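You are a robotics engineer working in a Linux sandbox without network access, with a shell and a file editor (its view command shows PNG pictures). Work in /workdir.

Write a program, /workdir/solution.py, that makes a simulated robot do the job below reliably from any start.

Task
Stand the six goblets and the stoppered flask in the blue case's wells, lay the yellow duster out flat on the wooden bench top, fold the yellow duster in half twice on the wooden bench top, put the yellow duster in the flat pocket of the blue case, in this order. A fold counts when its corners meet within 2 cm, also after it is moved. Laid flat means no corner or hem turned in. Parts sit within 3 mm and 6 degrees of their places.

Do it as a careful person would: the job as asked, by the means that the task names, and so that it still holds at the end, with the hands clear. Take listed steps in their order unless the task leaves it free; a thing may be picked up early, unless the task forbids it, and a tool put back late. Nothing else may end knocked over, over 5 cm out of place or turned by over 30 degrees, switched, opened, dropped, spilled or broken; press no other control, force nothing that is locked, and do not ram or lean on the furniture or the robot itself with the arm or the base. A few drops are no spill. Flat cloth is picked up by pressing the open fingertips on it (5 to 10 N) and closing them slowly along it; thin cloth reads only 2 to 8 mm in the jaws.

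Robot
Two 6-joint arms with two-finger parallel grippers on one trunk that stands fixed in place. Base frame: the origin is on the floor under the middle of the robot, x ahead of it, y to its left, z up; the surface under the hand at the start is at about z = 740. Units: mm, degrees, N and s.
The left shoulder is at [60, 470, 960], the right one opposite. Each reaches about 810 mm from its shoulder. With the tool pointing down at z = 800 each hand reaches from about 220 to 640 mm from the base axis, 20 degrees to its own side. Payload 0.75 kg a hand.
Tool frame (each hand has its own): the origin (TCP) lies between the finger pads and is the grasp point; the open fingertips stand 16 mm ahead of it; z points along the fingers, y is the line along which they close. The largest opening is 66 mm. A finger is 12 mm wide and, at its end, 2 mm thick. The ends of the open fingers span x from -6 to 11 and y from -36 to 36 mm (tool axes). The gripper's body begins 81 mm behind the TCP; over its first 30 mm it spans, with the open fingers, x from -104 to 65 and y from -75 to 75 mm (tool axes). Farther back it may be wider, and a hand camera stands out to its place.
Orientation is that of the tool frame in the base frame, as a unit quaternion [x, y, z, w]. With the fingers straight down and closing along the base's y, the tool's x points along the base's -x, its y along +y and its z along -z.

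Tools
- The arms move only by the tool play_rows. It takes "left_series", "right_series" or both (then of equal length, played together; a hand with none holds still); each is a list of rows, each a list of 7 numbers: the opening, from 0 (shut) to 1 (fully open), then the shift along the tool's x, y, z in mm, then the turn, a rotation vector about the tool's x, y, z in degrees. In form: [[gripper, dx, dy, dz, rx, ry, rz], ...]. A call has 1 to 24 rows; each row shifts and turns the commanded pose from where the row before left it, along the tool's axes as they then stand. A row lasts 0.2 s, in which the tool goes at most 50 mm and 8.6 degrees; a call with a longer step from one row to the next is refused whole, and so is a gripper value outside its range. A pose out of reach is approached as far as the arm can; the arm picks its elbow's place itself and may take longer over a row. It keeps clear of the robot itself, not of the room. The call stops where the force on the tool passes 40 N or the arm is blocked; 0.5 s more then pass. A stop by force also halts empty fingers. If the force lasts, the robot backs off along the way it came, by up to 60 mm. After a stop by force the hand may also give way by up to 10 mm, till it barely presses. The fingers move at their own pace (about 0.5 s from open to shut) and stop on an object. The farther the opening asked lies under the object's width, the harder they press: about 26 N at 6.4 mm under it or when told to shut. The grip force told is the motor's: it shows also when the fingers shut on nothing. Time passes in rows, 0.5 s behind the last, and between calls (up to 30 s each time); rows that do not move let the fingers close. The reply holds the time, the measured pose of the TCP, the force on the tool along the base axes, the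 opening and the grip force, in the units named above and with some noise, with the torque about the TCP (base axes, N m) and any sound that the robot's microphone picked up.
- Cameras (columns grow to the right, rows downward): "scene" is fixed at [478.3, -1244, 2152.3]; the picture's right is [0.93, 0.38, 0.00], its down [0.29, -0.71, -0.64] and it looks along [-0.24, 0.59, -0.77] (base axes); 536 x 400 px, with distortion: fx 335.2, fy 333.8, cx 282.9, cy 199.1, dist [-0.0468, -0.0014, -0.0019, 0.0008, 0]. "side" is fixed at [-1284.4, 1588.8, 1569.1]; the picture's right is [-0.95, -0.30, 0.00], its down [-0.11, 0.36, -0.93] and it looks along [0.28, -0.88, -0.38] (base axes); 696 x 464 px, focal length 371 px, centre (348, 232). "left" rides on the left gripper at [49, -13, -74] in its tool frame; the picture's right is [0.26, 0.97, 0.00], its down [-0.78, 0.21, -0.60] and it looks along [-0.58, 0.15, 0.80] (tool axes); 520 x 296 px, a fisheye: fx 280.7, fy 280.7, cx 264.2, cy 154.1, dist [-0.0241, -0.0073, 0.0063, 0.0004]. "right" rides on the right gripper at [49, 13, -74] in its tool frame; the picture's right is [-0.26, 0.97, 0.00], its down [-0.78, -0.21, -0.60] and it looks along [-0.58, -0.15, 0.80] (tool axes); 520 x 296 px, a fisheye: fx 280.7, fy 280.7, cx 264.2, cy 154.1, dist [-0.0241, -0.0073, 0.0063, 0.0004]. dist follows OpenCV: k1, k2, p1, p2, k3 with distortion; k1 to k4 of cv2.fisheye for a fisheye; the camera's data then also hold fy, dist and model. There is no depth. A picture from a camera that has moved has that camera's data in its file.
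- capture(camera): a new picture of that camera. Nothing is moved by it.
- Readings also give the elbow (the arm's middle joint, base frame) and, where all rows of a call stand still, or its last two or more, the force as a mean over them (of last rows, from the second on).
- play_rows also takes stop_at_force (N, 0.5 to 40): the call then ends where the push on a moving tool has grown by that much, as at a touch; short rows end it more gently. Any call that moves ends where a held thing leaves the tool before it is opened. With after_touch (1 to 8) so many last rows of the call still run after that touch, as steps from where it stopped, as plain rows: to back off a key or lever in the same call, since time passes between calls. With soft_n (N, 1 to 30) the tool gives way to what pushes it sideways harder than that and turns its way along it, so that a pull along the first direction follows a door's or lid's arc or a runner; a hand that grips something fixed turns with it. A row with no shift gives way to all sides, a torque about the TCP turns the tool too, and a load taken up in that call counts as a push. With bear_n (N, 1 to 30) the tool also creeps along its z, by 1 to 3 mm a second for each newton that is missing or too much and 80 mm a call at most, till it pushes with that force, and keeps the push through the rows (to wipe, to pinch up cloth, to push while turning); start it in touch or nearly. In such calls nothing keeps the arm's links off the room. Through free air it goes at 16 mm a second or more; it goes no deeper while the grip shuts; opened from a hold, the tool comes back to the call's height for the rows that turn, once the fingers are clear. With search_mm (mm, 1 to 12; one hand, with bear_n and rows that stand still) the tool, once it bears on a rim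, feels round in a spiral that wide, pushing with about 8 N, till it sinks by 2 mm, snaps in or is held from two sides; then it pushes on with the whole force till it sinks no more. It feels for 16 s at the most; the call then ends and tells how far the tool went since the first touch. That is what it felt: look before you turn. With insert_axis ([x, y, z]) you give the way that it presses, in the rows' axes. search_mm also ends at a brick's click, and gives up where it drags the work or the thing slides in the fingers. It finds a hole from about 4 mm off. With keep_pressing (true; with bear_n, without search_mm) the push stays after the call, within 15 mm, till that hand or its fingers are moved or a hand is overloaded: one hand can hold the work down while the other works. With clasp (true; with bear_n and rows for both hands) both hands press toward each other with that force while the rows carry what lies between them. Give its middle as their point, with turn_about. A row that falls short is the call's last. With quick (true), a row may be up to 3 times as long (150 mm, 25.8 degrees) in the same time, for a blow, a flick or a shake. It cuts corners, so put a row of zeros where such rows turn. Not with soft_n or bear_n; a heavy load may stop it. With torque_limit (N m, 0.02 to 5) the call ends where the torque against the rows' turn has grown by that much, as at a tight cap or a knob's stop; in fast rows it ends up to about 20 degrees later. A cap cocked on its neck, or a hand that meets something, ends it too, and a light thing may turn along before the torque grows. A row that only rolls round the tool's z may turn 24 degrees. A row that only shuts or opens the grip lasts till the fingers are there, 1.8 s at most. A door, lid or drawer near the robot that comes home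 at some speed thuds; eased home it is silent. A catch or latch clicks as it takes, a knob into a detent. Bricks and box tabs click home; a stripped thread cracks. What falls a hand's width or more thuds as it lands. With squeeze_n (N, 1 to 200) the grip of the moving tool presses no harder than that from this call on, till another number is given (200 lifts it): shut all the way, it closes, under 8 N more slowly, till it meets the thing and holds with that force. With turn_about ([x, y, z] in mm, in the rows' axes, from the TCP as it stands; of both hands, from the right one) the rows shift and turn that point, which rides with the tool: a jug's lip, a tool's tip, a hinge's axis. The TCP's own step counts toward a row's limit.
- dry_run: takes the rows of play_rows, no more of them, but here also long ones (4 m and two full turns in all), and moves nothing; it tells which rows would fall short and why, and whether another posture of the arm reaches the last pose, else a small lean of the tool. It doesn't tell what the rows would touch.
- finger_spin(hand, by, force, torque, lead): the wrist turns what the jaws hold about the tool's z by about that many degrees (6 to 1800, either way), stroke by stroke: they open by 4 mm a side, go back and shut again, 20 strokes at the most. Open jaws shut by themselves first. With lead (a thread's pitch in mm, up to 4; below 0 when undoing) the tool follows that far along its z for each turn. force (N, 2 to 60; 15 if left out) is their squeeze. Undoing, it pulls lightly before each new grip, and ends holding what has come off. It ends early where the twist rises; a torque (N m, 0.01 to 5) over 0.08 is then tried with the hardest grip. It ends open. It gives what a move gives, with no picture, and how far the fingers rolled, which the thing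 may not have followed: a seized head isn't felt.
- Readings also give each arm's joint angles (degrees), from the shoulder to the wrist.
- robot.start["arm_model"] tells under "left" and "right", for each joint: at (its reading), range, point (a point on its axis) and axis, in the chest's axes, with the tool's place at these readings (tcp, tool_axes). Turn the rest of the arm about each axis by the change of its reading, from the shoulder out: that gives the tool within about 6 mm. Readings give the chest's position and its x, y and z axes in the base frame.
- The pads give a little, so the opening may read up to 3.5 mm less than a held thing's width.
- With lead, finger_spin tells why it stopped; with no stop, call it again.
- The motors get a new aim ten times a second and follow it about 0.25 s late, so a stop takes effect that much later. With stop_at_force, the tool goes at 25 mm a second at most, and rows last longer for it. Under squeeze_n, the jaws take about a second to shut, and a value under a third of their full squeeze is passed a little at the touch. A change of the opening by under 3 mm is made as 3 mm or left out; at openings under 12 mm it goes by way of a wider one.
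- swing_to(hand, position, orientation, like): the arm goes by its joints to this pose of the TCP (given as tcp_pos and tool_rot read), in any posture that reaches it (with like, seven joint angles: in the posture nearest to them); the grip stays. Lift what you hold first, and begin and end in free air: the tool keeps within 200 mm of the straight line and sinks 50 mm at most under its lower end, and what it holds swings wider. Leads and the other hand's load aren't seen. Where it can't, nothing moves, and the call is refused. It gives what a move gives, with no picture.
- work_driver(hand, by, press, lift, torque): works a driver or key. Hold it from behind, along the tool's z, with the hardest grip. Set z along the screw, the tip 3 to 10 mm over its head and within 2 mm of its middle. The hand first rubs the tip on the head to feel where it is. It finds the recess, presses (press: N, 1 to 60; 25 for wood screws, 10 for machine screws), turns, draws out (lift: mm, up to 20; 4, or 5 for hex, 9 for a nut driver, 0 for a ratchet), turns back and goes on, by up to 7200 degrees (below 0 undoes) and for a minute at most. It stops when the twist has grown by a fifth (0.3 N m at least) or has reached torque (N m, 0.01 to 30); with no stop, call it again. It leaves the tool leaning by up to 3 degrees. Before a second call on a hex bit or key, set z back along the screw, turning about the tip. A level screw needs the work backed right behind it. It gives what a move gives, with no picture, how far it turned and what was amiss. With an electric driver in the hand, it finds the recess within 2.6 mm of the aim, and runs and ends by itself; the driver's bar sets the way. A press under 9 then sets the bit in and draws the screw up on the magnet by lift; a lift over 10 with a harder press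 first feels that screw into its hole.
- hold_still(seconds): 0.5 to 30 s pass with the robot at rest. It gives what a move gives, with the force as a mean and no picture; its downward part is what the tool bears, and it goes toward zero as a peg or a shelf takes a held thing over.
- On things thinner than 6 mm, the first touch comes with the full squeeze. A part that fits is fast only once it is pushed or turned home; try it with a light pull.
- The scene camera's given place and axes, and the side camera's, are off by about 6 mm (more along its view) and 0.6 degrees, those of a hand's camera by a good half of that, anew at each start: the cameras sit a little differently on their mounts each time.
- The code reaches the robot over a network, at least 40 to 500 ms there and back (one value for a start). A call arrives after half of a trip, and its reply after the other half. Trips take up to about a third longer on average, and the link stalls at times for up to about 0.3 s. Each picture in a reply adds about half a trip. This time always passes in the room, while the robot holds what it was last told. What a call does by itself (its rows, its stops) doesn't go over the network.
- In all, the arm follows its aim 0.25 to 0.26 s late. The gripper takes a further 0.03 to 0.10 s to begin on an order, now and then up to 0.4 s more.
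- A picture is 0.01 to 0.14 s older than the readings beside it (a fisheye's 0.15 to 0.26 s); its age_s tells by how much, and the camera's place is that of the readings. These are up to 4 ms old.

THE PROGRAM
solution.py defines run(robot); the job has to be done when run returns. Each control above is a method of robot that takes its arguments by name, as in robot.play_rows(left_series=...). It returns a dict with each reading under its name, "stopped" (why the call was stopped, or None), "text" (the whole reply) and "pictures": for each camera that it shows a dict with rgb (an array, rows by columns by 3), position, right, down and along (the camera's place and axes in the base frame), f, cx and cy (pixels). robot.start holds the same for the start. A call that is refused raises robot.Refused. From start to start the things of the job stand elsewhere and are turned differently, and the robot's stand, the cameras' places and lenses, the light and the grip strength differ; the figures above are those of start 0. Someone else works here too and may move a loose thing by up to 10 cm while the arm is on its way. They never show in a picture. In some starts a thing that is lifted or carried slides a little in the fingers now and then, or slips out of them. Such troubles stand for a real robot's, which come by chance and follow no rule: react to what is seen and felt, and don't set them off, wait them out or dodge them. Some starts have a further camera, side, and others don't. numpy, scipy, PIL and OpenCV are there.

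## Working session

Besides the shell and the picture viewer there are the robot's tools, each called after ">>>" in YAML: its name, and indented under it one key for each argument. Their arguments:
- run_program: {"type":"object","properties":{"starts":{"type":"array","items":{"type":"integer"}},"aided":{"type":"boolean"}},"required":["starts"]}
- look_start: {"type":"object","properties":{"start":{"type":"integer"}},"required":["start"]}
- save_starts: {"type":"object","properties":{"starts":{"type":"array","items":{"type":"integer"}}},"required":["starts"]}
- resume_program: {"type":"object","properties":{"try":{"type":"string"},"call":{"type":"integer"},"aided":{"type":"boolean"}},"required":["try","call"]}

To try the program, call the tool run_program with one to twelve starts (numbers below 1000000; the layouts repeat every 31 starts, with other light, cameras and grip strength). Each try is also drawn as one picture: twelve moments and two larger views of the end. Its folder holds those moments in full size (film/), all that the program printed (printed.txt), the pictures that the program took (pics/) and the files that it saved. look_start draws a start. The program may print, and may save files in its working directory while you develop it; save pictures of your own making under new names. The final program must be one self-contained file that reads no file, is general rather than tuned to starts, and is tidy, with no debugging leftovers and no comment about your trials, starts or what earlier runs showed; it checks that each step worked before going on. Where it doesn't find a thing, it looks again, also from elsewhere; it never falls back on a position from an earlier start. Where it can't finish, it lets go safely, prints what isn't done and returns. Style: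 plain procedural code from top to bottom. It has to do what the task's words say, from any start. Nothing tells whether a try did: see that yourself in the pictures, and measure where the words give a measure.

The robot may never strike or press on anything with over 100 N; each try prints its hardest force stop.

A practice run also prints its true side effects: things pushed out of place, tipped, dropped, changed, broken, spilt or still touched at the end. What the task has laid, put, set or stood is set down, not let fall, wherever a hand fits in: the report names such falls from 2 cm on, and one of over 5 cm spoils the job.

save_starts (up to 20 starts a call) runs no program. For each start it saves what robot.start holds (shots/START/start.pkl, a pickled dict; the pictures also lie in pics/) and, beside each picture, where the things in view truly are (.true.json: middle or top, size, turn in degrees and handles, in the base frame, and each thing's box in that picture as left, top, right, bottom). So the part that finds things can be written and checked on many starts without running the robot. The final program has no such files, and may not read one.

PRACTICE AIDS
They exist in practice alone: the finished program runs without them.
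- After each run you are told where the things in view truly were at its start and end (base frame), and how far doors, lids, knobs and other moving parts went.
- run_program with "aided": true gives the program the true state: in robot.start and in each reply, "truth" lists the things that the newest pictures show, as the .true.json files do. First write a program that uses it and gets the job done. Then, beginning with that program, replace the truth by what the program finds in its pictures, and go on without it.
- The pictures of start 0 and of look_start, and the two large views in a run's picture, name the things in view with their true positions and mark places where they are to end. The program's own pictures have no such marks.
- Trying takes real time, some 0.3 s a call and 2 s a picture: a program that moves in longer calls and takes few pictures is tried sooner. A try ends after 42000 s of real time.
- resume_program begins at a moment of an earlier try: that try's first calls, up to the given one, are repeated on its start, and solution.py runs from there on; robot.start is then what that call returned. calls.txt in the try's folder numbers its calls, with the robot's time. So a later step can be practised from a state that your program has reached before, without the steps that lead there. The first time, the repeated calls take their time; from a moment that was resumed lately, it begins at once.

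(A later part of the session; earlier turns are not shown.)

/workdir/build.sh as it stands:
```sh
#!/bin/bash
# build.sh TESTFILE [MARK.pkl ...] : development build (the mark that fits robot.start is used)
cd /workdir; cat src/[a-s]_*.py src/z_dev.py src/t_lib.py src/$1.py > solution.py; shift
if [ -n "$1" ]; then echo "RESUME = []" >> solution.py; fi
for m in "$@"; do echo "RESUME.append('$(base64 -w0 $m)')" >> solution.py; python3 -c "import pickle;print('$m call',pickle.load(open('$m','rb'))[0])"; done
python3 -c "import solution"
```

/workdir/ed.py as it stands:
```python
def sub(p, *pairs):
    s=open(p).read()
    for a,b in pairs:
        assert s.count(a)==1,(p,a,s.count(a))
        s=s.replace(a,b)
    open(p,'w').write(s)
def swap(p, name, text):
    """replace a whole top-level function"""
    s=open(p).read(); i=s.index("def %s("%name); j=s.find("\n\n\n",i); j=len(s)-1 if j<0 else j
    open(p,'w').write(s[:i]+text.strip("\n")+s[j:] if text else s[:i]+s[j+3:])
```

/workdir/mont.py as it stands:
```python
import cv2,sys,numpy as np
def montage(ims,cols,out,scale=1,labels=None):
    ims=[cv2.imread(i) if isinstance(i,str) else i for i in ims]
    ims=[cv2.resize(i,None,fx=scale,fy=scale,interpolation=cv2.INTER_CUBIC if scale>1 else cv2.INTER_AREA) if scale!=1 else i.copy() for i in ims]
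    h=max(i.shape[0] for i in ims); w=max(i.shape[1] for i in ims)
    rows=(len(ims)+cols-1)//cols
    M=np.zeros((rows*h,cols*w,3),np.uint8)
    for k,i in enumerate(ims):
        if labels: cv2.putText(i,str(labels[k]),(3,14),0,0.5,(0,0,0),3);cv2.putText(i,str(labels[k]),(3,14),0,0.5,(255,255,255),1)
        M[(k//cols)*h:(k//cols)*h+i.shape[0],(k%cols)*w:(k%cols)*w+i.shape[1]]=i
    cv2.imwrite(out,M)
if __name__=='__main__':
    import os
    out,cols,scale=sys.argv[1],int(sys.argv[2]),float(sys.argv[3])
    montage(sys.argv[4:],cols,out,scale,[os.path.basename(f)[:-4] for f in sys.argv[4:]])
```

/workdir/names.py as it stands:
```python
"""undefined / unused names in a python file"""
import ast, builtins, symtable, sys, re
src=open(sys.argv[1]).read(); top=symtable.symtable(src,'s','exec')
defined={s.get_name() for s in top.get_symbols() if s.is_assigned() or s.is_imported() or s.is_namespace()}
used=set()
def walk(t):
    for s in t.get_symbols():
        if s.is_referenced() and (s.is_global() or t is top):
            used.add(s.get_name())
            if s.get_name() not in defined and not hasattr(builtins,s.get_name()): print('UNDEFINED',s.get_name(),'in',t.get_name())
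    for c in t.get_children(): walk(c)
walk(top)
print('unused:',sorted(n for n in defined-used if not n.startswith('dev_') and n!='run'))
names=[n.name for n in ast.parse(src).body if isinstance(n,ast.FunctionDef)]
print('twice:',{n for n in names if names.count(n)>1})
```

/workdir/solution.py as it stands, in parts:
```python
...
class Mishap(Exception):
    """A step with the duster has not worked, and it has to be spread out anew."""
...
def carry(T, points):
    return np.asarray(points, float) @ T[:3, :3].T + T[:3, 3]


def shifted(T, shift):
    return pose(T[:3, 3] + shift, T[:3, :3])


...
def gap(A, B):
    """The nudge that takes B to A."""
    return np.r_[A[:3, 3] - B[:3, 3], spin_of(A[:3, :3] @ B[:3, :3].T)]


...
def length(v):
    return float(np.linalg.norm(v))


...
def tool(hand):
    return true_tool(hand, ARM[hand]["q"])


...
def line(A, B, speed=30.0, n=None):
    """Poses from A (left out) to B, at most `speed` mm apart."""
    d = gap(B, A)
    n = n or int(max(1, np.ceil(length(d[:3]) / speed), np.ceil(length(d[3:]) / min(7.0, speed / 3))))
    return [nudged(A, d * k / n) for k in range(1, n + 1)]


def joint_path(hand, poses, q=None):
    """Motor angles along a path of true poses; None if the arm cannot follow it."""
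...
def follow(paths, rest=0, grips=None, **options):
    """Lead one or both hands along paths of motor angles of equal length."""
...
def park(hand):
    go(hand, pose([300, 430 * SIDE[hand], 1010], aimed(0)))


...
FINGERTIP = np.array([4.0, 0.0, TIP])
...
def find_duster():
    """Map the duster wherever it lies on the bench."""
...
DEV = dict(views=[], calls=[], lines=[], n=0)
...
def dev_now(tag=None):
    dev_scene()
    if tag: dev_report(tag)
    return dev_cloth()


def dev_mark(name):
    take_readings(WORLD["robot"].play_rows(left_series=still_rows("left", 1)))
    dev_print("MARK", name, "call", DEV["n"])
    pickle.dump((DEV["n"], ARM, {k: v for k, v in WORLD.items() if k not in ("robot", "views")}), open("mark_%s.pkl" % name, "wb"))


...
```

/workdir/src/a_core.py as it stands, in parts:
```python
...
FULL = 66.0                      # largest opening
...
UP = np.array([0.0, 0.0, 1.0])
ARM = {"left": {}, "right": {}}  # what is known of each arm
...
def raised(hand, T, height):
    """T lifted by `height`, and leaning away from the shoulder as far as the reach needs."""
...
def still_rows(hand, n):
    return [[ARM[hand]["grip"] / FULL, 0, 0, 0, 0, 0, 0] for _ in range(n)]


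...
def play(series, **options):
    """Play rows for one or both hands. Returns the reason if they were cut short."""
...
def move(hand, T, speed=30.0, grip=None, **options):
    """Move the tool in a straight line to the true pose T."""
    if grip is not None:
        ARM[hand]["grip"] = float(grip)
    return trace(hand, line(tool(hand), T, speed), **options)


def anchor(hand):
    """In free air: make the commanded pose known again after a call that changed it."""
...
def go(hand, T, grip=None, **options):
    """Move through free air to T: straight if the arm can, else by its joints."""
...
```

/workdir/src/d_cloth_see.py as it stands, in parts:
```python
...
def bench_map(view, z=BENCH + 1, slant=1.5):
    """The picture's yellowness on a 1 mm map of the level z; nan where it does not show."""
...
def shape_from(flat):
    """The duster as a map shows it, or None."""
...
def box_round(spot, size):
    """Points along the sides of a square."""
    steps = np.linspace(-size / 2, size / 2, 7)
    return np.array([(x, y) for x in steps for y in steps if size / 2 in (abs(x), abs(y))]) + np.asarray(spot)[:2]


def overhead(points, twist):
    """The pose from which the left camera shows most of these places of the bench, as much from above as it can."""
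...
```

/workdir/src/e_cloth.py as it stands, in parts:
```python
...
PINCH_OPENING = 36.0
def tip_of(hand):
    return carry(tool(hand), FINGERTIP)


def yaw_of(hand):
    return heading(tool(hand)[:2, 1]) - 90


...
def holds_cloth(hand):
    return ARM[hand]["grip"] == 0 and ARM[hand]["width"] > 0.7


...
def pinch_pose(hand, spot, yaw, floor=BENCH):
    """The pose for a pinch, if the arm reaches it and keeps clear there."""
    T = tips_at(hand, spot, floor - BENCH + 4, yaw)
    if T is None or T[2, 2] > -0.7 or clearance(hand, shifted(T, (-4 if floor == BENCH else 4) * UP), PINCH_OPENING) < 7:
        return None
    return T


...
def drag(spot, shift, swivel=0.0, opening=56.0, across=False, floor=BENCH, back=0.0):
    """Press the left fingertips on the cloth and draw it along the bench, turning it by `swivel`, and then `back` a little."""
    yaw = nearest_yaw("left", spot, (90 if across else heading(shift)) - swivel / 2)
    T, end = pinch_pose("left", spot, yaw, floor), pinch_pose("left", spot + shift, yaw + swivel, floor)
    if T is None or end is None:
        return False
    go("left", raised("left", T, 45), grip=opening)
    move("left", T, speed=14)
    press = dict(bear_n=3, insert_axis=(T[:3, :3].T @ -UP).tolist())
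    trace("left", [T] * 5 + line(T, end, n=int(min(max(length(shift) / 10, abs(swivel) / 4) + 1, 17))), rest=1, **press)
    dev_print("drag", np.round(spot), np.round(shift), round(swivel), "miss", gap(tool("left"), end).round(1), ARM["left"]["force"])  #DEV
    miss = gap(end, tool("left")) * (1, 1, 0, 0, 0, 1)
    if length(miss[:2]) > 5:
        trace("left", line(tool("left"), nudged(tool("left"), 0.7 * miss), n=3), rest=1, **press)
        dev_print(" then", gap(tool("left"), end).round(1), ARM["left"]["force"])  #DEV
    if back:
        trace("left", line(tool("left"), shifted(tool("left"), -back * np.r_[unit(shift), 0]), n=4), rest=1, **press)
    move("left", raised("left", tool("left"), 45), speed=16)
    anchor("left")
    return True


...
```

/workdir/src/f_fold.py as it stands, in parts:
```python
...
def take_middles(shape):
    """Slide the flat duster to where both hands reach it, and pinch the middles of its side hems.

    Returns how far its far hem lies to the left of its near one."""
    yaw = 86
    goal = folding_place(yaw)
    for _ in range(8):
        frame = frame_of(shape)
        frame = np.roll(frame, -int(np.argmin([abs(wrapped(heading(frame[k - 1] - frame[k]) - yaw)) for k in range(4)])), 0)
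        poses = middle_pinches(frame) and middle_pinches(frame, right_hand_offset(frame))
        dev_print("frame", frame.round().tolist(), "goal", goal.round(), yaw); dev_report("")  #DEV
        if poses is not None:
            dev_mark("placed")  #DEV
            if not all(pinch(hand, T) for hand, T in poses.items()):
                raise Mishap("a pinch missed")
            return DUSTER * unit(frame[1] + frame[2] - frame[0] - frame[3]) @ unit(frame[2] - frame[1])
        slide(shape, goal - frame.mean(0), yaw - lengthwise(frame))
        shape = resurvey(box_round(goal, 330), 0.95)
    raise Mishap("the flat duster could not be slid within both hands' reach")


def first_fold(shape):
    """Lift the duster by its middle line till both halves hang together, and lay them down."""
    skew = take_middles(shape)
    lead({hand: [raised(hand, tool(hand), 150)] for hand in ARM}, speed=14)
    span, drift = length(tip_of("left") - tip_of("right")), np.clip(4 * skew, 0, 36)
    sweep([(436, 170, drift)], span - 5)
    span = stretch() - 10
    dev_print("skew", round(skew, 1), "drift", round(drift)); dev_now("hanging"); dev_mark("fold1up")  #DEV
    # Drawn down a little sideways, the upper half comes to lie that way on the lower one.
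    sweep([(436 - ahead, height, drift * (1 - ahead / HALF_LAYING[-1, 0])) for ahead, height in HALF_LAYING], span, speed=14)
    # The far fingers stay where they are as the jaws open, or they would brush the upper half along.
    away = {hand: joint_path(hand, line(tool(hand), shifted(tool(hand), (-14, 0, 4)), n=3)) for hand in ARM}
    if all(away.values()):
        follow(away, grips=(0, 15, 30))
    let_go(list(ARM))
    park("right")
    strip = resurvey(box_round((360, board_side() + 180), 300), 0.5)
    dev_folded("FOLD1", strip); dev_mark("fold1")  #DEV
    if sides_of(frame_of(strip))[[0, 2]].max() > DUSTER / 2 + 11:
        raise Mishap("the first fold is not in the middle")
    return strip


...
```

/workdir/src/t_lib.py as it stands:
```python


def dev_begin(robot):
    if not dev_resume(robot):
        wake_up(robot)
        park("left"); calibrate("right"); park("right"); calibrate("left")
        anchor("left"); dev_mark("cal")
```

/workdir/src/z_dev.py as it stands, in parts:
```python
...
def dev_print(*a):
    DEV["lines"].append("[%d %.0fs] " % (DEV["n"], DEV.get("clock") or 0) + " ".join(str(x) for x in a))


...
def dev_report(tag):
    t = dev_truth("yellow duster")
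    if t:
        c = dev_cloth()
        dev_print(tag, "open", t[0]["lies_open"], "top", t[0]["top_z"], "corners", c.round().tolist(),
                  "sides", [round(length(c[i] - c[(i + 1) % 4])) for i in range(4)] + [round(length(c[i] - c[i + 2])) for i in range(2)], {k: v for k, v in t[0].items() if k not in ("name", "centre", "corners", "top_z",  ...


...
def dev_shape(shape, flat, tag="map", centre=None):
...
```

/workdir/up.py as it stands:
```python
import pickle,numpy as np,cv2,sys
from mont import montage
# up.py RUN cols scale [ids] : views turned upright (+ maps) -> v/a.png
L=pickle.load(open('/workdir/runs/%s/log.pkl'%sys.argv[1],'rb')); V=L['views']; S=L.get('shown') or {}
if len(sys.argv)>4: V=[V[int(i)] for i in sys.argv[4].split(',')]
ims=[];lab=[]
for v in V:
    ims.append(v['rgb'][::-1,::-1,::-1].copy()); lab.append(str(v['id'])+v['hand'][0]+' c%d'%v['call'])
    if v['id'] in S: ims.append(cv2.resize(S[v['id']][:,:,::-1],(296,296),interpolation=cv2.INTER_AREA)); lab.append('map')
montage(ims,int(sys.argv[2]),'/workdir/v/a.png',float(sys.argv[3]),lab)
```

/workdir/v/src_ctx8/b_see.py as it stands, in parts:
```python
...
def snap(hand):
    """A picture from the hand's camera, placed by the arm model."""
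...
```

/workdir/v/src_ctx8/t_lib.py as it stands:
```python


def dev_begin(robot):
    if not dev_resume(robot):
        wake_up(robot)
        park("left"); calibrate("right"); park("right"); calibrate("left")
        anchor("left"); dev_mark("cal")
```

```bash
cd /workdir && sed -n '/^STIFFNESS/,/^def shoulder/p;/^def joint_errors/,/^def true_joints/p;/^def mount/,/^def read_pose/p' src/a_core.py; sed -n '/^def snap/,/^def [a-z_]*(/p' src/b_see.py | head -40; grep -n "^def " src/b_see.py src/d_cloth_see.py; sed -n '/^def calibrate/,$p' src/b_see.py
```

```text
STIFFNESS = np.array([50, 270, 250, 80, 45, 12])     # of the joints, N m per radian
# Unknown errors of an arm: base (6), joint zeros (6), sag (4), camera mount (6), and their spread.
ERROR_SPREAD = np.array([7, 7, 4, .5, .5, .5, 1.2, 1, 1, 2.5, 2.5, 2.5, .06, .15, .5, .5,
                         2, 2, 2, .35, .35, .35])


def shoulder(hand):
def joint_errors(hand, q, errors):
    return errors[6:12] + np.r_[0, errors[12:16], 0] * gravity_load(hand, q)


def base_error(hand, errors):
    R = spin(errors[3:6])
    return pose(shoulder(hand) + errors[:3] - R @ shoulder(hand), R)


def true_tool(hand, q):
    errors = ARM[hand]["errors"]
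    return base_error(hand, errors) @ chain(hand, q + joint_errors(hand, q, errors))[0]


def true_joints(hand, T, near):
def mount(hand):
    """The camera's pose in the tool frame."""
    return nudged(ARM[hand]["mount"], ARM[hand]["errors"][16:])


def tool(hand):
    return true_tool(hand, ARM[hand]["q"])


def camera_model(hand, q):
    """The camera's pose at q, and how it changes with each of the arm's errors."""
    errors = ARM[hand]["errors"]
    B = base_error(hand, errors)
    T, places, axes = chain(hand, q + joint_errors(hand, q, errors))
    T, places, axes = B @ T, carry(B, places), axes @ B[:3, :3].T
    C = T @ mount(hand)
    J = np.zeros((6, 22))
    J[:3, :3] = np.eye(3)
    J[:, 3:6] = np.vstack([np.radians(np.cross(np.eye(3), C[:3, 3] - shoulder(hand))).T, np.eye(3)])
    J[:, 6:12] = np.vstack([np.radians(np.cross(axes, C[:3, 3] - places)).T, axes.T])
    J[:, 12:16] = J[:, 7:11] * gravity_load(hand, q)[1:5]
    J[:3, 16:19] = J[3:, 19:] = T[:3, :3]
    return C, J


def fit_errors(hand):
    """Fit the arm's errors to all camera poses measured so far."""
    arm = ARM[hand]
    for _ in range(3 if len(arm["sightings"]) < 8 else 1):
        H, b = arm["prior"].copy(), arm["prior"] @ (arm["prior_mean"] - arm["errors"])
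        for q, seen, weight in arm["sightings"]:
            C, J = camera_model(hand, q)
            miss = gap(seen, C)
            trust = 1.0 if len(arm["sightings"]) < 6 else 1 / (1 + miss @ weight @ miss / 30)
            H += trust * J.T @ weight @ J
            b += trust * J.T @ weight @ miss
        arm["doubt"] = np.linalg.inv(H)
        arm["errors"] = arm["errors"] + arm["doubt"] @ b


# ---------------------------------------------------------------- moving

def read_pose(reply, hand):
def snap(hand):
    """A picture from the hand's camera, placed by the arm model."""
    view = dict(WORLD["robot"].capture(camera=hand)["pictures"][hand])
    arm = ARM[hand]
    q = joints_for(hand, told_camera(view) @ inverse(arm["mount"]), arm["q"])
    if q is None or np.abs(q - arm["q"]).max() > 3:
        q = arm["q"]
    view.update(hand=hand, q=q, width=arm["width"], image=view["rgb"].astype(np.float32),
                T=camera_model(hand, q)[0], fixed=False)
    dev_view(view)  #DEV
    return view


# ---------------------------------------------------------------- the case as a landmark

# The case's frame: origin under its middle, x from the pocket to the wells. The board's is the same until the case shifts.
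GOBLET_WELLS = [(118, 72), (60, 72), (60, 24), (118, -72), (60, -24), (60, -72)]
FLASK_WELL = (118, 0)
WELLS = np.array([(*well, 15.2) for well in GOBLET_WELLS] + [(*FLASK_WELL, 23.3)])
SHADES = dict(rim=(85, 100, 160), wall=(25, 25, 50), red=(195, 65, 85), shade=(110, 35, 50),
              felt=(65, 130, 95), trim=(190, 150, 100), wood=(160, 122, 88))


def case_edges(eye, board):
src/b_see.py:5:def told_camera(picture):
src/b_see.py:10:def project(view, points, T=None):
src/b_see.py:21:def rays(view, pixels):
src/b_see.py:33:def on_level(view, pixels, z):
src/b_see.py:39:def sample(image, pixels, outside=0.0):
src/b_see.py:48:def level_grid(x0, x1, y0, y1, z, step):
src/b_see.py:53:def chroma(colour):
src/b_see.py:58:def disk(radius):
src/b_see.py:62:def grown(mask, radius):
src/b_see.py:66:def finger_mask(views):
src/b_see.py:79:def snap(hand):
src/b_see.py:102:def case_edges(eye, board):
src/b_see.py:138:def edge_normals(view, T, points, tangents, normals):
src/b_see.py:146:def profiles(image, at, n, offsets):
src/b_see.py:153:def best_steps(slope, merit, offsets):
src/b_see.py:163:def inside(view, pixels, margin=3):
src/b_see.py:168:def find_case_edges(view, T, reach):
src/b_see.py:191:def pixel_slopes(view, T, points, n):
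src/b_see.py:197:def track_case(view, guess, doubt):
src/b_see.py:219:def match_case(view):
src/b_see.py:244:def fix_view(view, guess=None):
src/b_see.py:260:def follow_case(view, spread):
src/b_see.py:276:def look(hand):
src/b_see.py:280:def viewing_pose(hand, target, yaw, tilt, distance):
src/b_see.py:287:def park(hand):
src/b_see.py:291:def recentre(hand):
src/b_see.py:303:def calibrate(hand):
src/d_cloth_see.py:9:def yellowness(view):
src/d_cloth_see.py:21:def map_points(cells):
src/d_cloth_see.py:25:def bench_map(view, z=BENCH + 1, slant=1.5):
src/d_cloth_see.py:37:def largest_patch(mask):
src/d_cloth_see.py:46:def outline_of(patch):
src/d_cloth_see.py:57:def cross2(a, b):
src/d_cloth_see.py:61:def fit_line(points):
src/d_cloth_see.py:66:def shape_from(flat):
src/d_cloth_see.py:78:def depth_in(shape, spot):
src/d_cloth_see.py:83:def frame_of(shape):
src/d_cloth_see.py:98:def box_round(spot, size):
src/d_cloth_see.py:104:def overhead(points, twist):
src/d_cloth_see.py:122:def glance(points, twist=135):
src/d_cloth_see.py:128:def survey(points):
src/d_cloth_see.py:142:def low_points(view, top):
src/d_cloth_see.py:160:def meeting_point(lows):
src/d_cloth_see.py:165:def hems_at(lows):
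src/d_cloth_see.py:179:def lowest_corner(hand, top, height, drop):
def calibrate(hand):
    """Find the case and look at it from several sides, to learn how this arm's readings are off."""
    for y in (0, 150, -150, 300, -300):
        spot = [450, y, RIM] if "case" not in WORLD else carry(WORLD["case"], [0, y / 3, RIM])
        T = viewing_pose(hand, spot, bearing(hand, spot) * 0.6, 10, 340)
        if not reachable(hand, T):
            continue
        go(hand, T, grip=FULL, rest=1)
        view = snap(hand)
        view["board"] = True
        seen = match_case(view)
        if seen is None:
            continue
        known = "case" in WORLD
        WORLD.setdefault("case", seen)
        if fix_view(view, WORLD["case"] @ inverse(seen) @ view["T"])["fixed"]:
            break
        if not known:
            del WORLD["case"]
    else:
        raise GiveUp("the blue case was not found")
    middle, views = carry(WORLD["case"], [20, -20, RIM]), [view]
    for swing, tilt, distance in ((-30, 10, 300), (-55, -5, 260), (-10, 30, 260), (25, 25, 330),
                                  (60, 5, 280), (15, -8, 230), (-5, 5, 360)):
        for more in (0, 8, 16, 24, 32):
            T = viewing_pose(hand, middle, bearing(hand, middle) - SIDE[hand] * swing, tilt + more, distance)
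            if T[2, 3] > 915 and reachable(hand, T):
                go(hand, T, rest=1)
                views.append(snap(hand))
                views[-1]["board"] = True
                fix_view(views[-1])
                break
    if len(ARM[hand]["sightings"]) < 4:
        raise GiveUp("the %s camera does not make out the case" % hand)
    ARM[hand].update(fingers=finger_mask(views), lens={key: view[key] for key in ("f", "fy", "cx", "cy", "dist")})
    if not ARM[OTHER[hand]]["sightings"]:
        recentre(hand)
        WORLD["board"] = WORLD["case"]
```

```bash
cd /workdir && python3 up.py 067_start3 2 1.3 1,2,3
```

```text
(no output)
```

View /workdir/v/a.png

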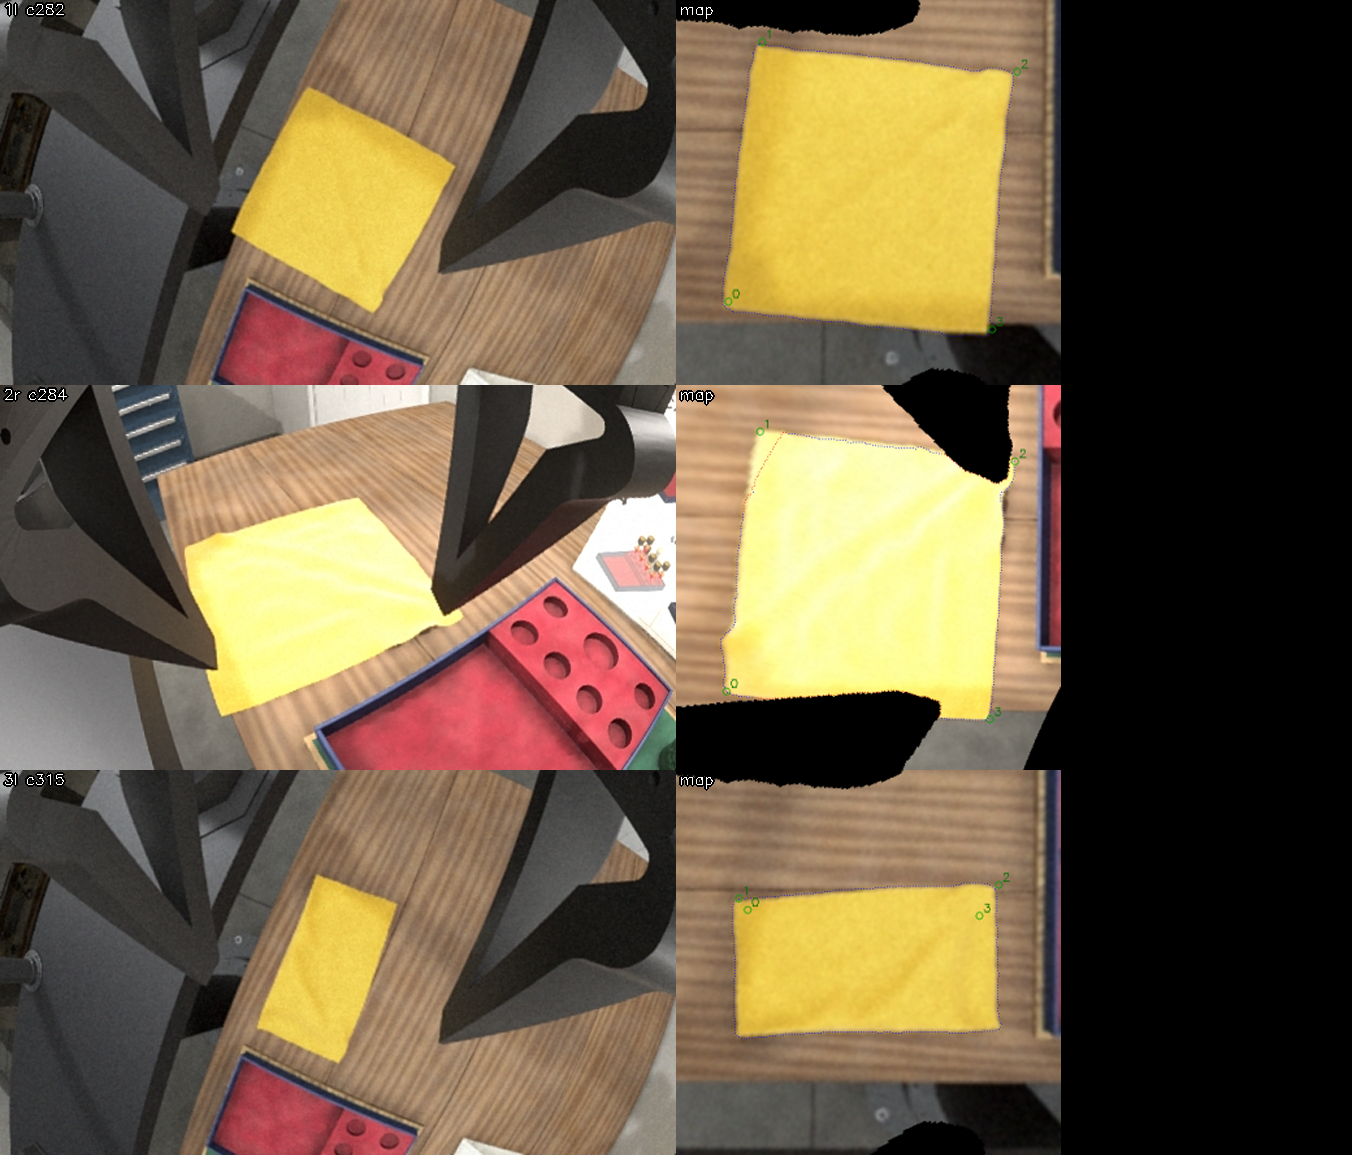

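```bash
cd /workdir && cat > src/t_pinch.py <<'EOF'


def peek():
    go("left", overhead(box_round((360, 230), 300), 135), grip=FULL, rest=2)
    v = snap("left"); dev_shape(shape_from(bench_map(v)), None, "glance")
    dev_print("tipR", tip_of("right").round(1)); dev_report("")


def main(robot):
    dev_begin(robot)
    hand, opening = "right", 36.0
    T = pinch_pose(hand, (352, 148), 83)
    go(hand, raised(hand, T, 40), grip=opening); move(hand, T, speed=14, rest=2)
    press = dict(bear_n=6, insert_axis=(T[:3, :3].T @ -UP).tolist())
    play({hand: still_rows(hand, 8)}, **press)
    snap("right"); dev_print("tipR", tip_of("right").round(1)); dev_report("pressed")
    for widths in ((32, 28, 24, 20, 20), (16, 12, 8, 4, 0, 0, 0)):
        play({hand: [[w / FULL, 0.05 * (-1) ** k, 0, 0, 0, 0, 0] for k, w in enumerate(widths)]}, **press)
        ARM[hand]["grip"] = float(widths[-1])
        snap("right"); dev_print("tipR", tip_of("right").round(1)); dev_report("closed")
    peek()
    move(hand, raised(hand, T, 30), speed=12); anchor(hand)
    snap("right"); peek()
EOF
./build.sh t_pinch runs/067_start3/mark_placed.pkl
```

```text
runs/067_start3/mark_placed.pkl call 285
```

>>> resume_program:
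  try: "067_start3"
  call: 237
  aided: true

```text
start 3: the program ran to its end; ended at 609 s after 15 calls; force stops 0; side effects: duster is still touched; picture: runs/069_start3/film.png
truly, at the start (base frame, mm): small goblet middle [522.0, -309.0, 782.0], turned 81.0 degrees; small goblet middle [310.0, -241.0, 782.0], turned -147.0 degrees; small goblet middle [375.0, -161.0, 782.0], turned -26.0 degrees; small goblet middle [423.0, -244.0, 782.0], turned -159.0 degrees; small goblet middle [484.0, -172.0, 782.0], turned -30.0 degrees; small goblet middle [450.0, -302.0, 782.0], turned -76.0 degrees; engraved flask middle [555.0, -175.0, 805.0], turned -90.0 degrees; flask stopper middle [511.0, -257.0, 771.0], turned 36.0 degrees; yellow duster middle [518.0, 335.0, 757.0], its own corners [[425.0, 293.0, 741.0], [437.0, 372.0, 741.0], [604.0, 340.0, 741.0], [515.0, 242.0, 741.0]], 29% lying open; wooden bench top top [630.0, 110.0, 740.0], turned 90.0 degrees; flat pocket of the blue case top [384.0, -17.0, 756.0], turned 90.0 degrees; goblet set board middle [445.0, -110.0, 753.0], turned -90.0 degrees; blue presentation case middle [445.0, -17.0, 767.0], turned -90.0 degrees
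truly, at the end (base frame, mm): small goblet middle [522.0, -309.0, 782.0], turned 81.0 degrees; small goblet middle [310.0, -241.0, 782.0], turned -147.0 degrees; small goblet middle [375.0, -161.0, 782.0], turned -26.0 degrees; small goblet middle [423.0, -244.0, 782.0], turned -159.0 degrees; small goblet middle [484.0, -172.0, 782.0], turned -30.0 degrees; small goblet middle [450.0, -302.0, 782.0], turned -76.0 degrees; engraved flask middle [555.0, -175.0, 805.0], turned -90.0 degrees; flask stopper middle [511.0, -257.0, 771.0], turned 36.0 degrees; yellow duster middle [369.0, 260.0, 745.0], its own corners [[248.0, 408.0, 741.0], [518.0, 374.0, 741.0], [465.0, 105.0, 742.0], [252.0, 134.0, 743.0]], 91% lying open; wooden bench top top [630.0, 110.0, 740.0], turned 90.0 degrees; flat pocket of the blue case top [384.0, -17.0, 756.0], turned 90.0 degrees; blue presentation case middle [445.0, -17.0, 767.0], turned -90.0 degrees; goblet set board middle [445.0, -110.0, 753.0], turned -90.0 degrees; brown carton front bottom flap middle [611.0, 195.0, 472.0], turned to 0.0 degrees (shut 90.0, open 0.0); brown carton left bottom flap middle [615.0, 230.0, 479.0], turned to 0.0 degrees (shut 90.0, open 0.0)
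truly, parts that move: brown carton front bottom flap turns from 90 (shut) to 0 (open) degrees: 0 at the start, 0 to 0 on the way, 0 at the end; brown carton left bottom flap turns from 90 (shut) to 0 (open) degrees: 0 at the start, 0 to 0 on the way, 0 at the end
```

```bash
cd /workdir && cut -c1-200 runs/069_start3/log.txt; python3 up.py 069_start3 3 1.0
```

```text
[289 588s] tipR [353.8 153.7 745. ]
[289 588s] pressed open 0.96 top 753.0 corners [[250.0, 419.0, 741.0], [520.0, 384.0, 741.0], [488.0, 119.0, 742.0], [225.0, 145.0, 743.0]] sides [272, 268, 265, 275, 383, 380] {}
[291 592s] tipR [355.3 156.  744.9]
[291 592s] closed open 0.95 top 753.0 corners [[249.0, 418.0, 741.0], [520.0, 384.0, 741.0], [485.0, 116.0, 741.0], [235.0, 142.0, 743.0]] sides [273, 271, 252, 276, 384, 374] {}
[293 600s] tipR [355.2 157.1 744.8]
[293 600s] closed open 0.89 top 760.0 corners [[247.0, 412.0, 741.0], [519.0, 377.0, 741.0], [465.0, 109.0, 742.0], [264.0, 139.0, 743.0]] sides [274, 274, 203, 274, 373, 349] {}
[295 603s] glance view 3 n 1 area 69591.0 open 0.89
[295 603s] tipR [355.3 157.1 744.8]
[295 603s]  open 0.89 top 760.0 corners [[247.0, 412.0, 741.0], [519.0, 377.0, 741.0], [465.0, 109.0, 742.0], [264.0, 139.0, 743.0]] sides [274, 274, 203, 274, 373, 349] {}
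[300 609s] glance view 5 n 1 area 70345.0 open 0.91
[300 609s] tipR [349.9 145.6 764.3]
[300 609s]  open 0.91 top 775.0 corners [[249.0, 406.0, 741.0], [519.0, 369.0, 741.0], [463.0, 101.0, 742.0], [250.0, 132.0, 743.0]] sides [272, 274, 215, 274, 373, 358] {}
[300 609s] real time 92
```

View /workdir/v/a.png

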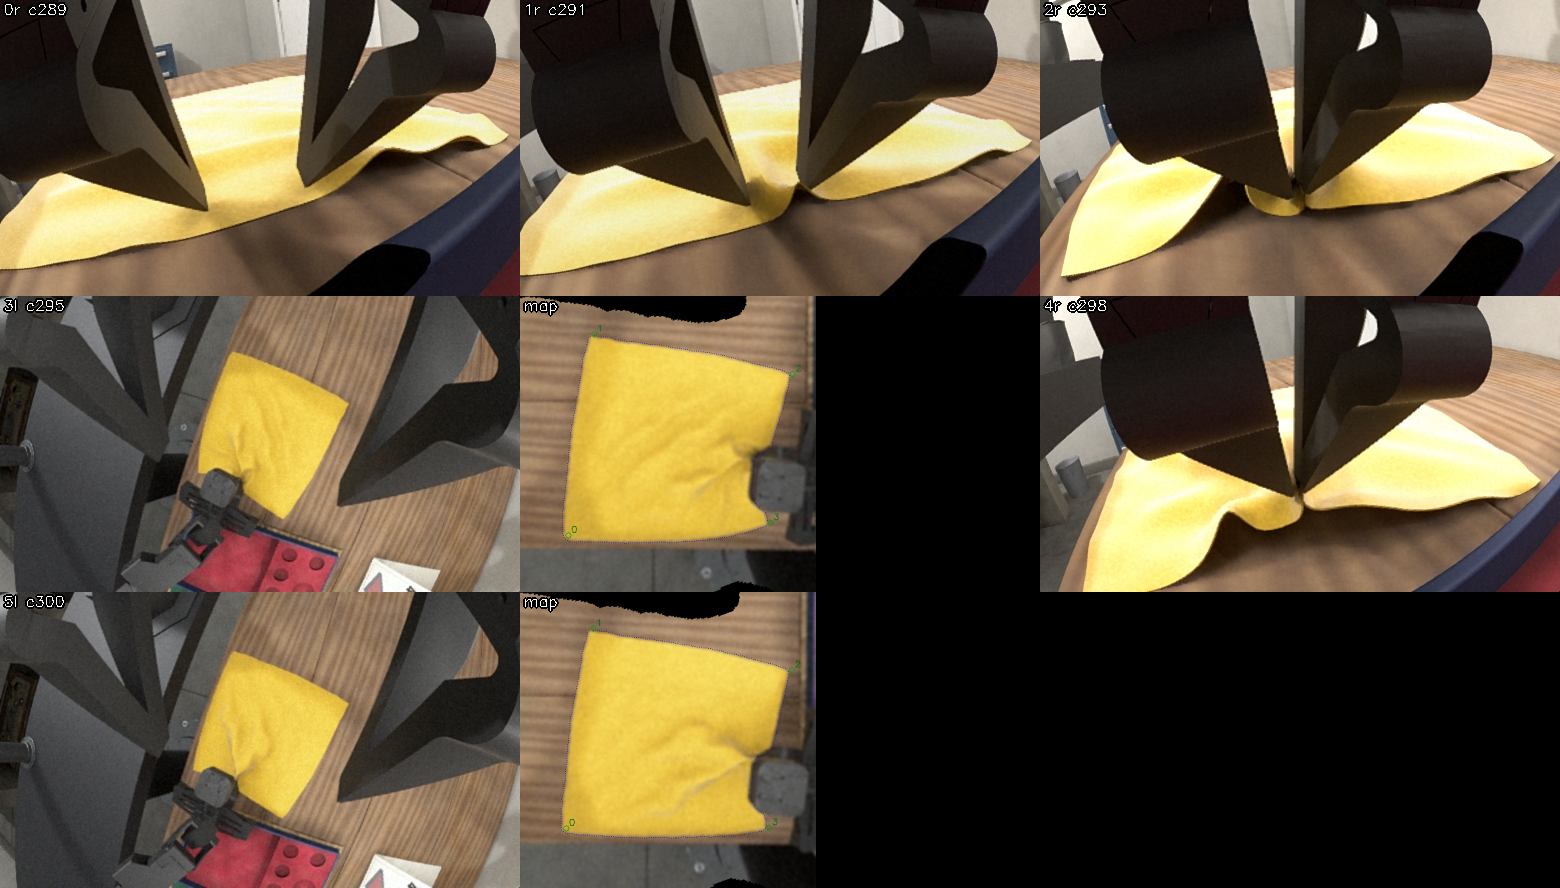

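```bash
cd /workdir && python3 - <<'EOF'
from ed import sub, swap
swap('src/e_cloth.py', 'pinch', '''def downward(T, force):
    return dict(bear_n=force, insert_axis=(T[:3, :3].T @ -UP).tolist())


def press_on(hand, T):
    """Set the open fingertips on the cloth and keep them pressing there."""
    far = length(tool(hand)[:2, 3] - T[:2, 3]) > 60
    if (far and go(hand, raised(hand, T, np.clip(tool(hand)[2, 3] - T[2, 3], 60, 170)), grip=PINCH_OPENING)
            or go(hand, raised(hand, T, 40), grip=PINCH_OPENING) or move(hand, T, speed=14)):
        raise Mishap("the way to the duster is not free")
    play({hand: still_rows(hand, 6)}, keep_pressing=True, **downward(T, 6))
    dev_print("pinch", hand, carry(T, FINGERTIP).round(), "yaw", round(yaw_of(hand)), "tilt", round(np.degrees(np.arccos(-T[2, 2]))), "down", gap(tool(hand), T).round(1), ARM[hand]["force"])  #DEV


def gather(hand, T):
    """Close the pressing fingertips along the cloth and lift a little. Tells whether they hold it."""
    for _ in range(3):
        widths = np.r_[np.arange(ARM[hand]["width"] - 4, 0, -4), 0, 0, 0]
        if not play({hand: [[w / FULL, 0.05 * (-1) ** k, 0, 0, 0, 0, 0] for k, w in enumerate(widths)]}, **downward(T, 6)):
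            break
    ARM[hand]["grip"] = 0.0
    move(hand, raised(hand, T, 14), speed=12)
    anchor(hand)
    dev_print(" width", ARM[hand]["width"])  #DEV
    return holds_cloth(hand)


def pinch(hand, T):
    press_on(hand, T)
    return gather(hand, T)
''')
sub('src/e_cloth.py', ('    press = dict(bear_n=3, insert_axis=(T[:3, :3].T @ -UP).tolist())\n', '    press = downward(T, 3)\n'))
sub('src/f_fold.py', ('''            if not all(pinch(hand, T) for hand, T in poses.items()):
                raise Mishap("a pinch missed")
''', '''            press_on("right", poses["right"])        # so that the other pinch does not shift the cloth under it
            if not (pinch("left", poses["left"]) and gather("right", poses["right"])):
                raise Mishap("a pinch missed")
            dev_now("pinched")  #DEV
'''),
('''    # The far fingers stay where they are as the jaws open, or they would brush the upper half along.
    away = {hand: joint_path(hand, line(tool(hand), shifted(tool(hand), (-14, 0, 4)), n=3)) for hand in ARM}
    if all(away.values()):
        follow(away, grips=(0, 15, 30))
''', '''    dev_now("laid"); dev_mark("laid"); dev_print([tip_of(h).round(1) for h in ARM])  #DEV
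    # As the jaws open, the far fingers tip the pleats over; left standing, they would push the upper half along.
    away = {hand: joint_path(hand, line(tool(hand), shifted(tool(hand), (-42, 0, 0)), n=7)) for hand in ARM}
    if all(away.values()):
        follow(away, grips=(0, 8, 16, 16, 16, 16, 16))
    dev_now("opened"); dev_print([tip_of(h).round(1) for h in ARM])  #DEV
'''))
EOF
cat > src/t_fold1.py <<'EOF'


def main(robot):
    dev_begin(robot)
    park("right")
    first_fold(find_duster())
EOF
./build.sh t_fold1 runs/067_start3/mark_placed.pkl; python3 names.py solution.py
```

```text
runs/067_start3/mark_placed.pkl call 285
unused: ['gripper_body', 'look', 'on_level', 'see_to_duster', 'stand_set']
twice: set()
```

>>> resume_program:
  try: "067_start3"
  call: 237
  aided: true

```text
start 3: the program ran to its end; ended at 679 s after 44 calls; force stops 0; side effects: none; picture: runs/070_start3/film.png
truly, at the start (base frame, mm): small goblet middle [522.0, -309.0, 782.0], turned 81.0 degrees; small goblet middle [310.0, -241.0, 782.0], turned -147.0 degrees; small goblet middle [375.0, -161.0, 782.0], turned -26.0 degrees; small goblet middle [423.0, -244.0, 782.0], turned -159.0 degrees; small goblet middle [484.0, -172.0, 782.0], turned -30.0 degrees; small goblet middle [450.0, -302.0, 782.0], turned -76.0 degrees; engraved flask middle [555.0, -175.0, 805.0], turned -90.0 degrees; flask stopper middle [511.0, -257.0, 771.0], turned 36.0 degrees; yellow duster middle [518.0, 335.0, 757.0], its own corners [[425.0, 293.0, 741.0], [437.0, 372.0, 741.0], [604.0, 340.0, 741.0], [515.0, 242.0, 741.0]], 29% lying open; wooden bench top top [630.0, 110.0, 740.0], turned 90.0 degrees; flat pocket of the blue case top [384.0, -17.0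, 756.0], turned 90.0 degrees; goblet set board middle [445.0, -110.0, 753.0], turned -90.0 degrees; blue presentation case middle [445.0, -17.0, 767.0], turned -90.0 degrees
truly, at the end (base frame, mm): small goblet middle [522.0, -309.0, 782.0], turned 81.0 degrees; small goblet middle [310.0, -241.0, 782.0], turned -147.0 degrees; small goblet middle [375.0, -161.0, 782.0], turned -26.0 degrees; small goblet middle [423.0, -244.0, 782.0], turned -159.0 degrees; small goblet middle [484.0, -172.0, 782.0], turned -30.0 degrees; small goblet middle [450.0, -302.0, 782.0], turned -76.0 degrees; engraved flask middle [555.0, -175.0, 805.0], turned -90.0 degrees; flask stopper middle [511.0, -257.0, 771.0], turned 36.0 degrees; yellow duster middle [335.0, 260.0, 743.0], its own corners [[413.0, 386.0, 741.0], [422.0, 385.0, 742.0], [385.0, 115.0, 745.0], [363.0, 115.0, 741.0]], 51% lying open; wooden bench top top [630.0, 110.0, 740.0], turned 90.0 degrees; flat pocket of the blue case top [384.0, -17.0, 756.0], turned 90.0 degrees; goblet set board middle [445.0, -110.0, 753.0], turned -90.0 degrees
truly, parts that move: brown carton front bottom flap turns from 90 (shut) to 0 (open) degrees: 0 at the start, 0 to 0 on the way, 0 at the end; brown carton left bottom flap turns from 90 (shut) to 0 (open) degrees: 0 at the start, 0 to 0 on the way, 0 at the end
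```

```bash
cd /workdir && cut -c1-220 runs/070_start3/log.txt
```

```text
[291 598s] map view 1 n 2 area 76815.0 open 0.98
[293 603s] right sees [[0.1, 1.0], [-1.0, 0.1]] [ 6.  -5.3]
[293 603s] glance view 2 n 1 area 72768.0 open 0.98
[293 603s] frame [[207.0, 141.0], [485.0, 116.0], [516.0, 386.0], [234.0, 421.0]] goal [354. 266.] 86
[293 603s]  open 0.98 top 748.0 corners [[250.0, 419.0, 741.0], [520.0, 384.0, 741.0], [489.0, 119.0, 743.0], [221.0, 145.0, 742.0]] sides [272, 267, 270, 275, 384, 383] {}
[294 605s] MARK placed call 294
[298 613s] pinch right [354. 148. 744.] yaw 83 tilt 32 down [ 3.3  5.6  0.8  1.4 -0.4 -0.3] [-3.6 -7.   9.3]
[302 622s] pinch left [376. 389. 744.] yaw -97 tilt 0 down [ 0.8 -0.7 -5.2  0.1 -0.1 -0.2] [-0.8 -0.1 10.8]
[305 628s]  width 1.7
[306 631s] stopped: stopped in row 8 (right hand): the held thing left the tool; the commanded pose is now the measured one
[309 637s]  width 1.9
[310 637s] pinched open 0.85 top 774.0 corners [[268.0, 418.0, 741.0], [502.0, 391.0, 741.0], [473.0, 119.0, 742.0], [249.0, 144.0, 743.0]] sides [235, 274, 226, 275, 363, 354] {}
[313 647s] stretch [ 1.6 17.8 -2.7] span 250 [(1.7, array([ 4.6, -2.5,  0.1])), (1.9, array([-5.5, -7.5,  1.6]))]
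[315 649s] skew 2.2 drift 9
[316 649s] hanging open 0.09 top 924.0 corners [[443.0, 402.0, 790.0], [448.0, 406.0, 788.0], [431.0, 137.0, 771.0], [421.0, 130.0, 795.0]] sides [7, 270, 27, 273, 266, 277] {}
[317 651s] MARK fold1up call 317
[319 656s] laid open 0.5 top 763.0 corners [[411.0, 396.0, 741.0], [421.0, 396.0, 741.0], [415.0, 122.0, 743.0], [394.0, 122.0, 741.0]] sides [10, 274, 21, 275, 274, 276] {}
[320 658s] MARK laid call 320
[320 658s] [array([293.9, 382.1, 747.6]), array([295.4, 144.3, 747.3])]
[322 660s] opened open 0.51 top 756.0 corners [[414.0, 382.0, 741.0], [423.0, 381.0, 742.0], [383.0, 112.0, 746.0], [361.0, 112.0, 741.0]] sides [9, 273, 23, 276, 272, 276] {}
[322 660s] [array([253.8, 381.9, 748.1]), array([252.4, 144.3, 746.4])]
[328 677s] map view 3 n 1 area 40610.0 open 0.51
[328 677s] FOLD1 area 40610 sides [146, 279, 141, 280] dents [1, 6, 3, 2] open 0.51 corners [[414, 382, 741], [423, 381, 742], [383, 112, 745], [361, 112, 741]] APART [9, 22]
[329 679s] MARK fold1 call 329
[329 679s] real time 240
```

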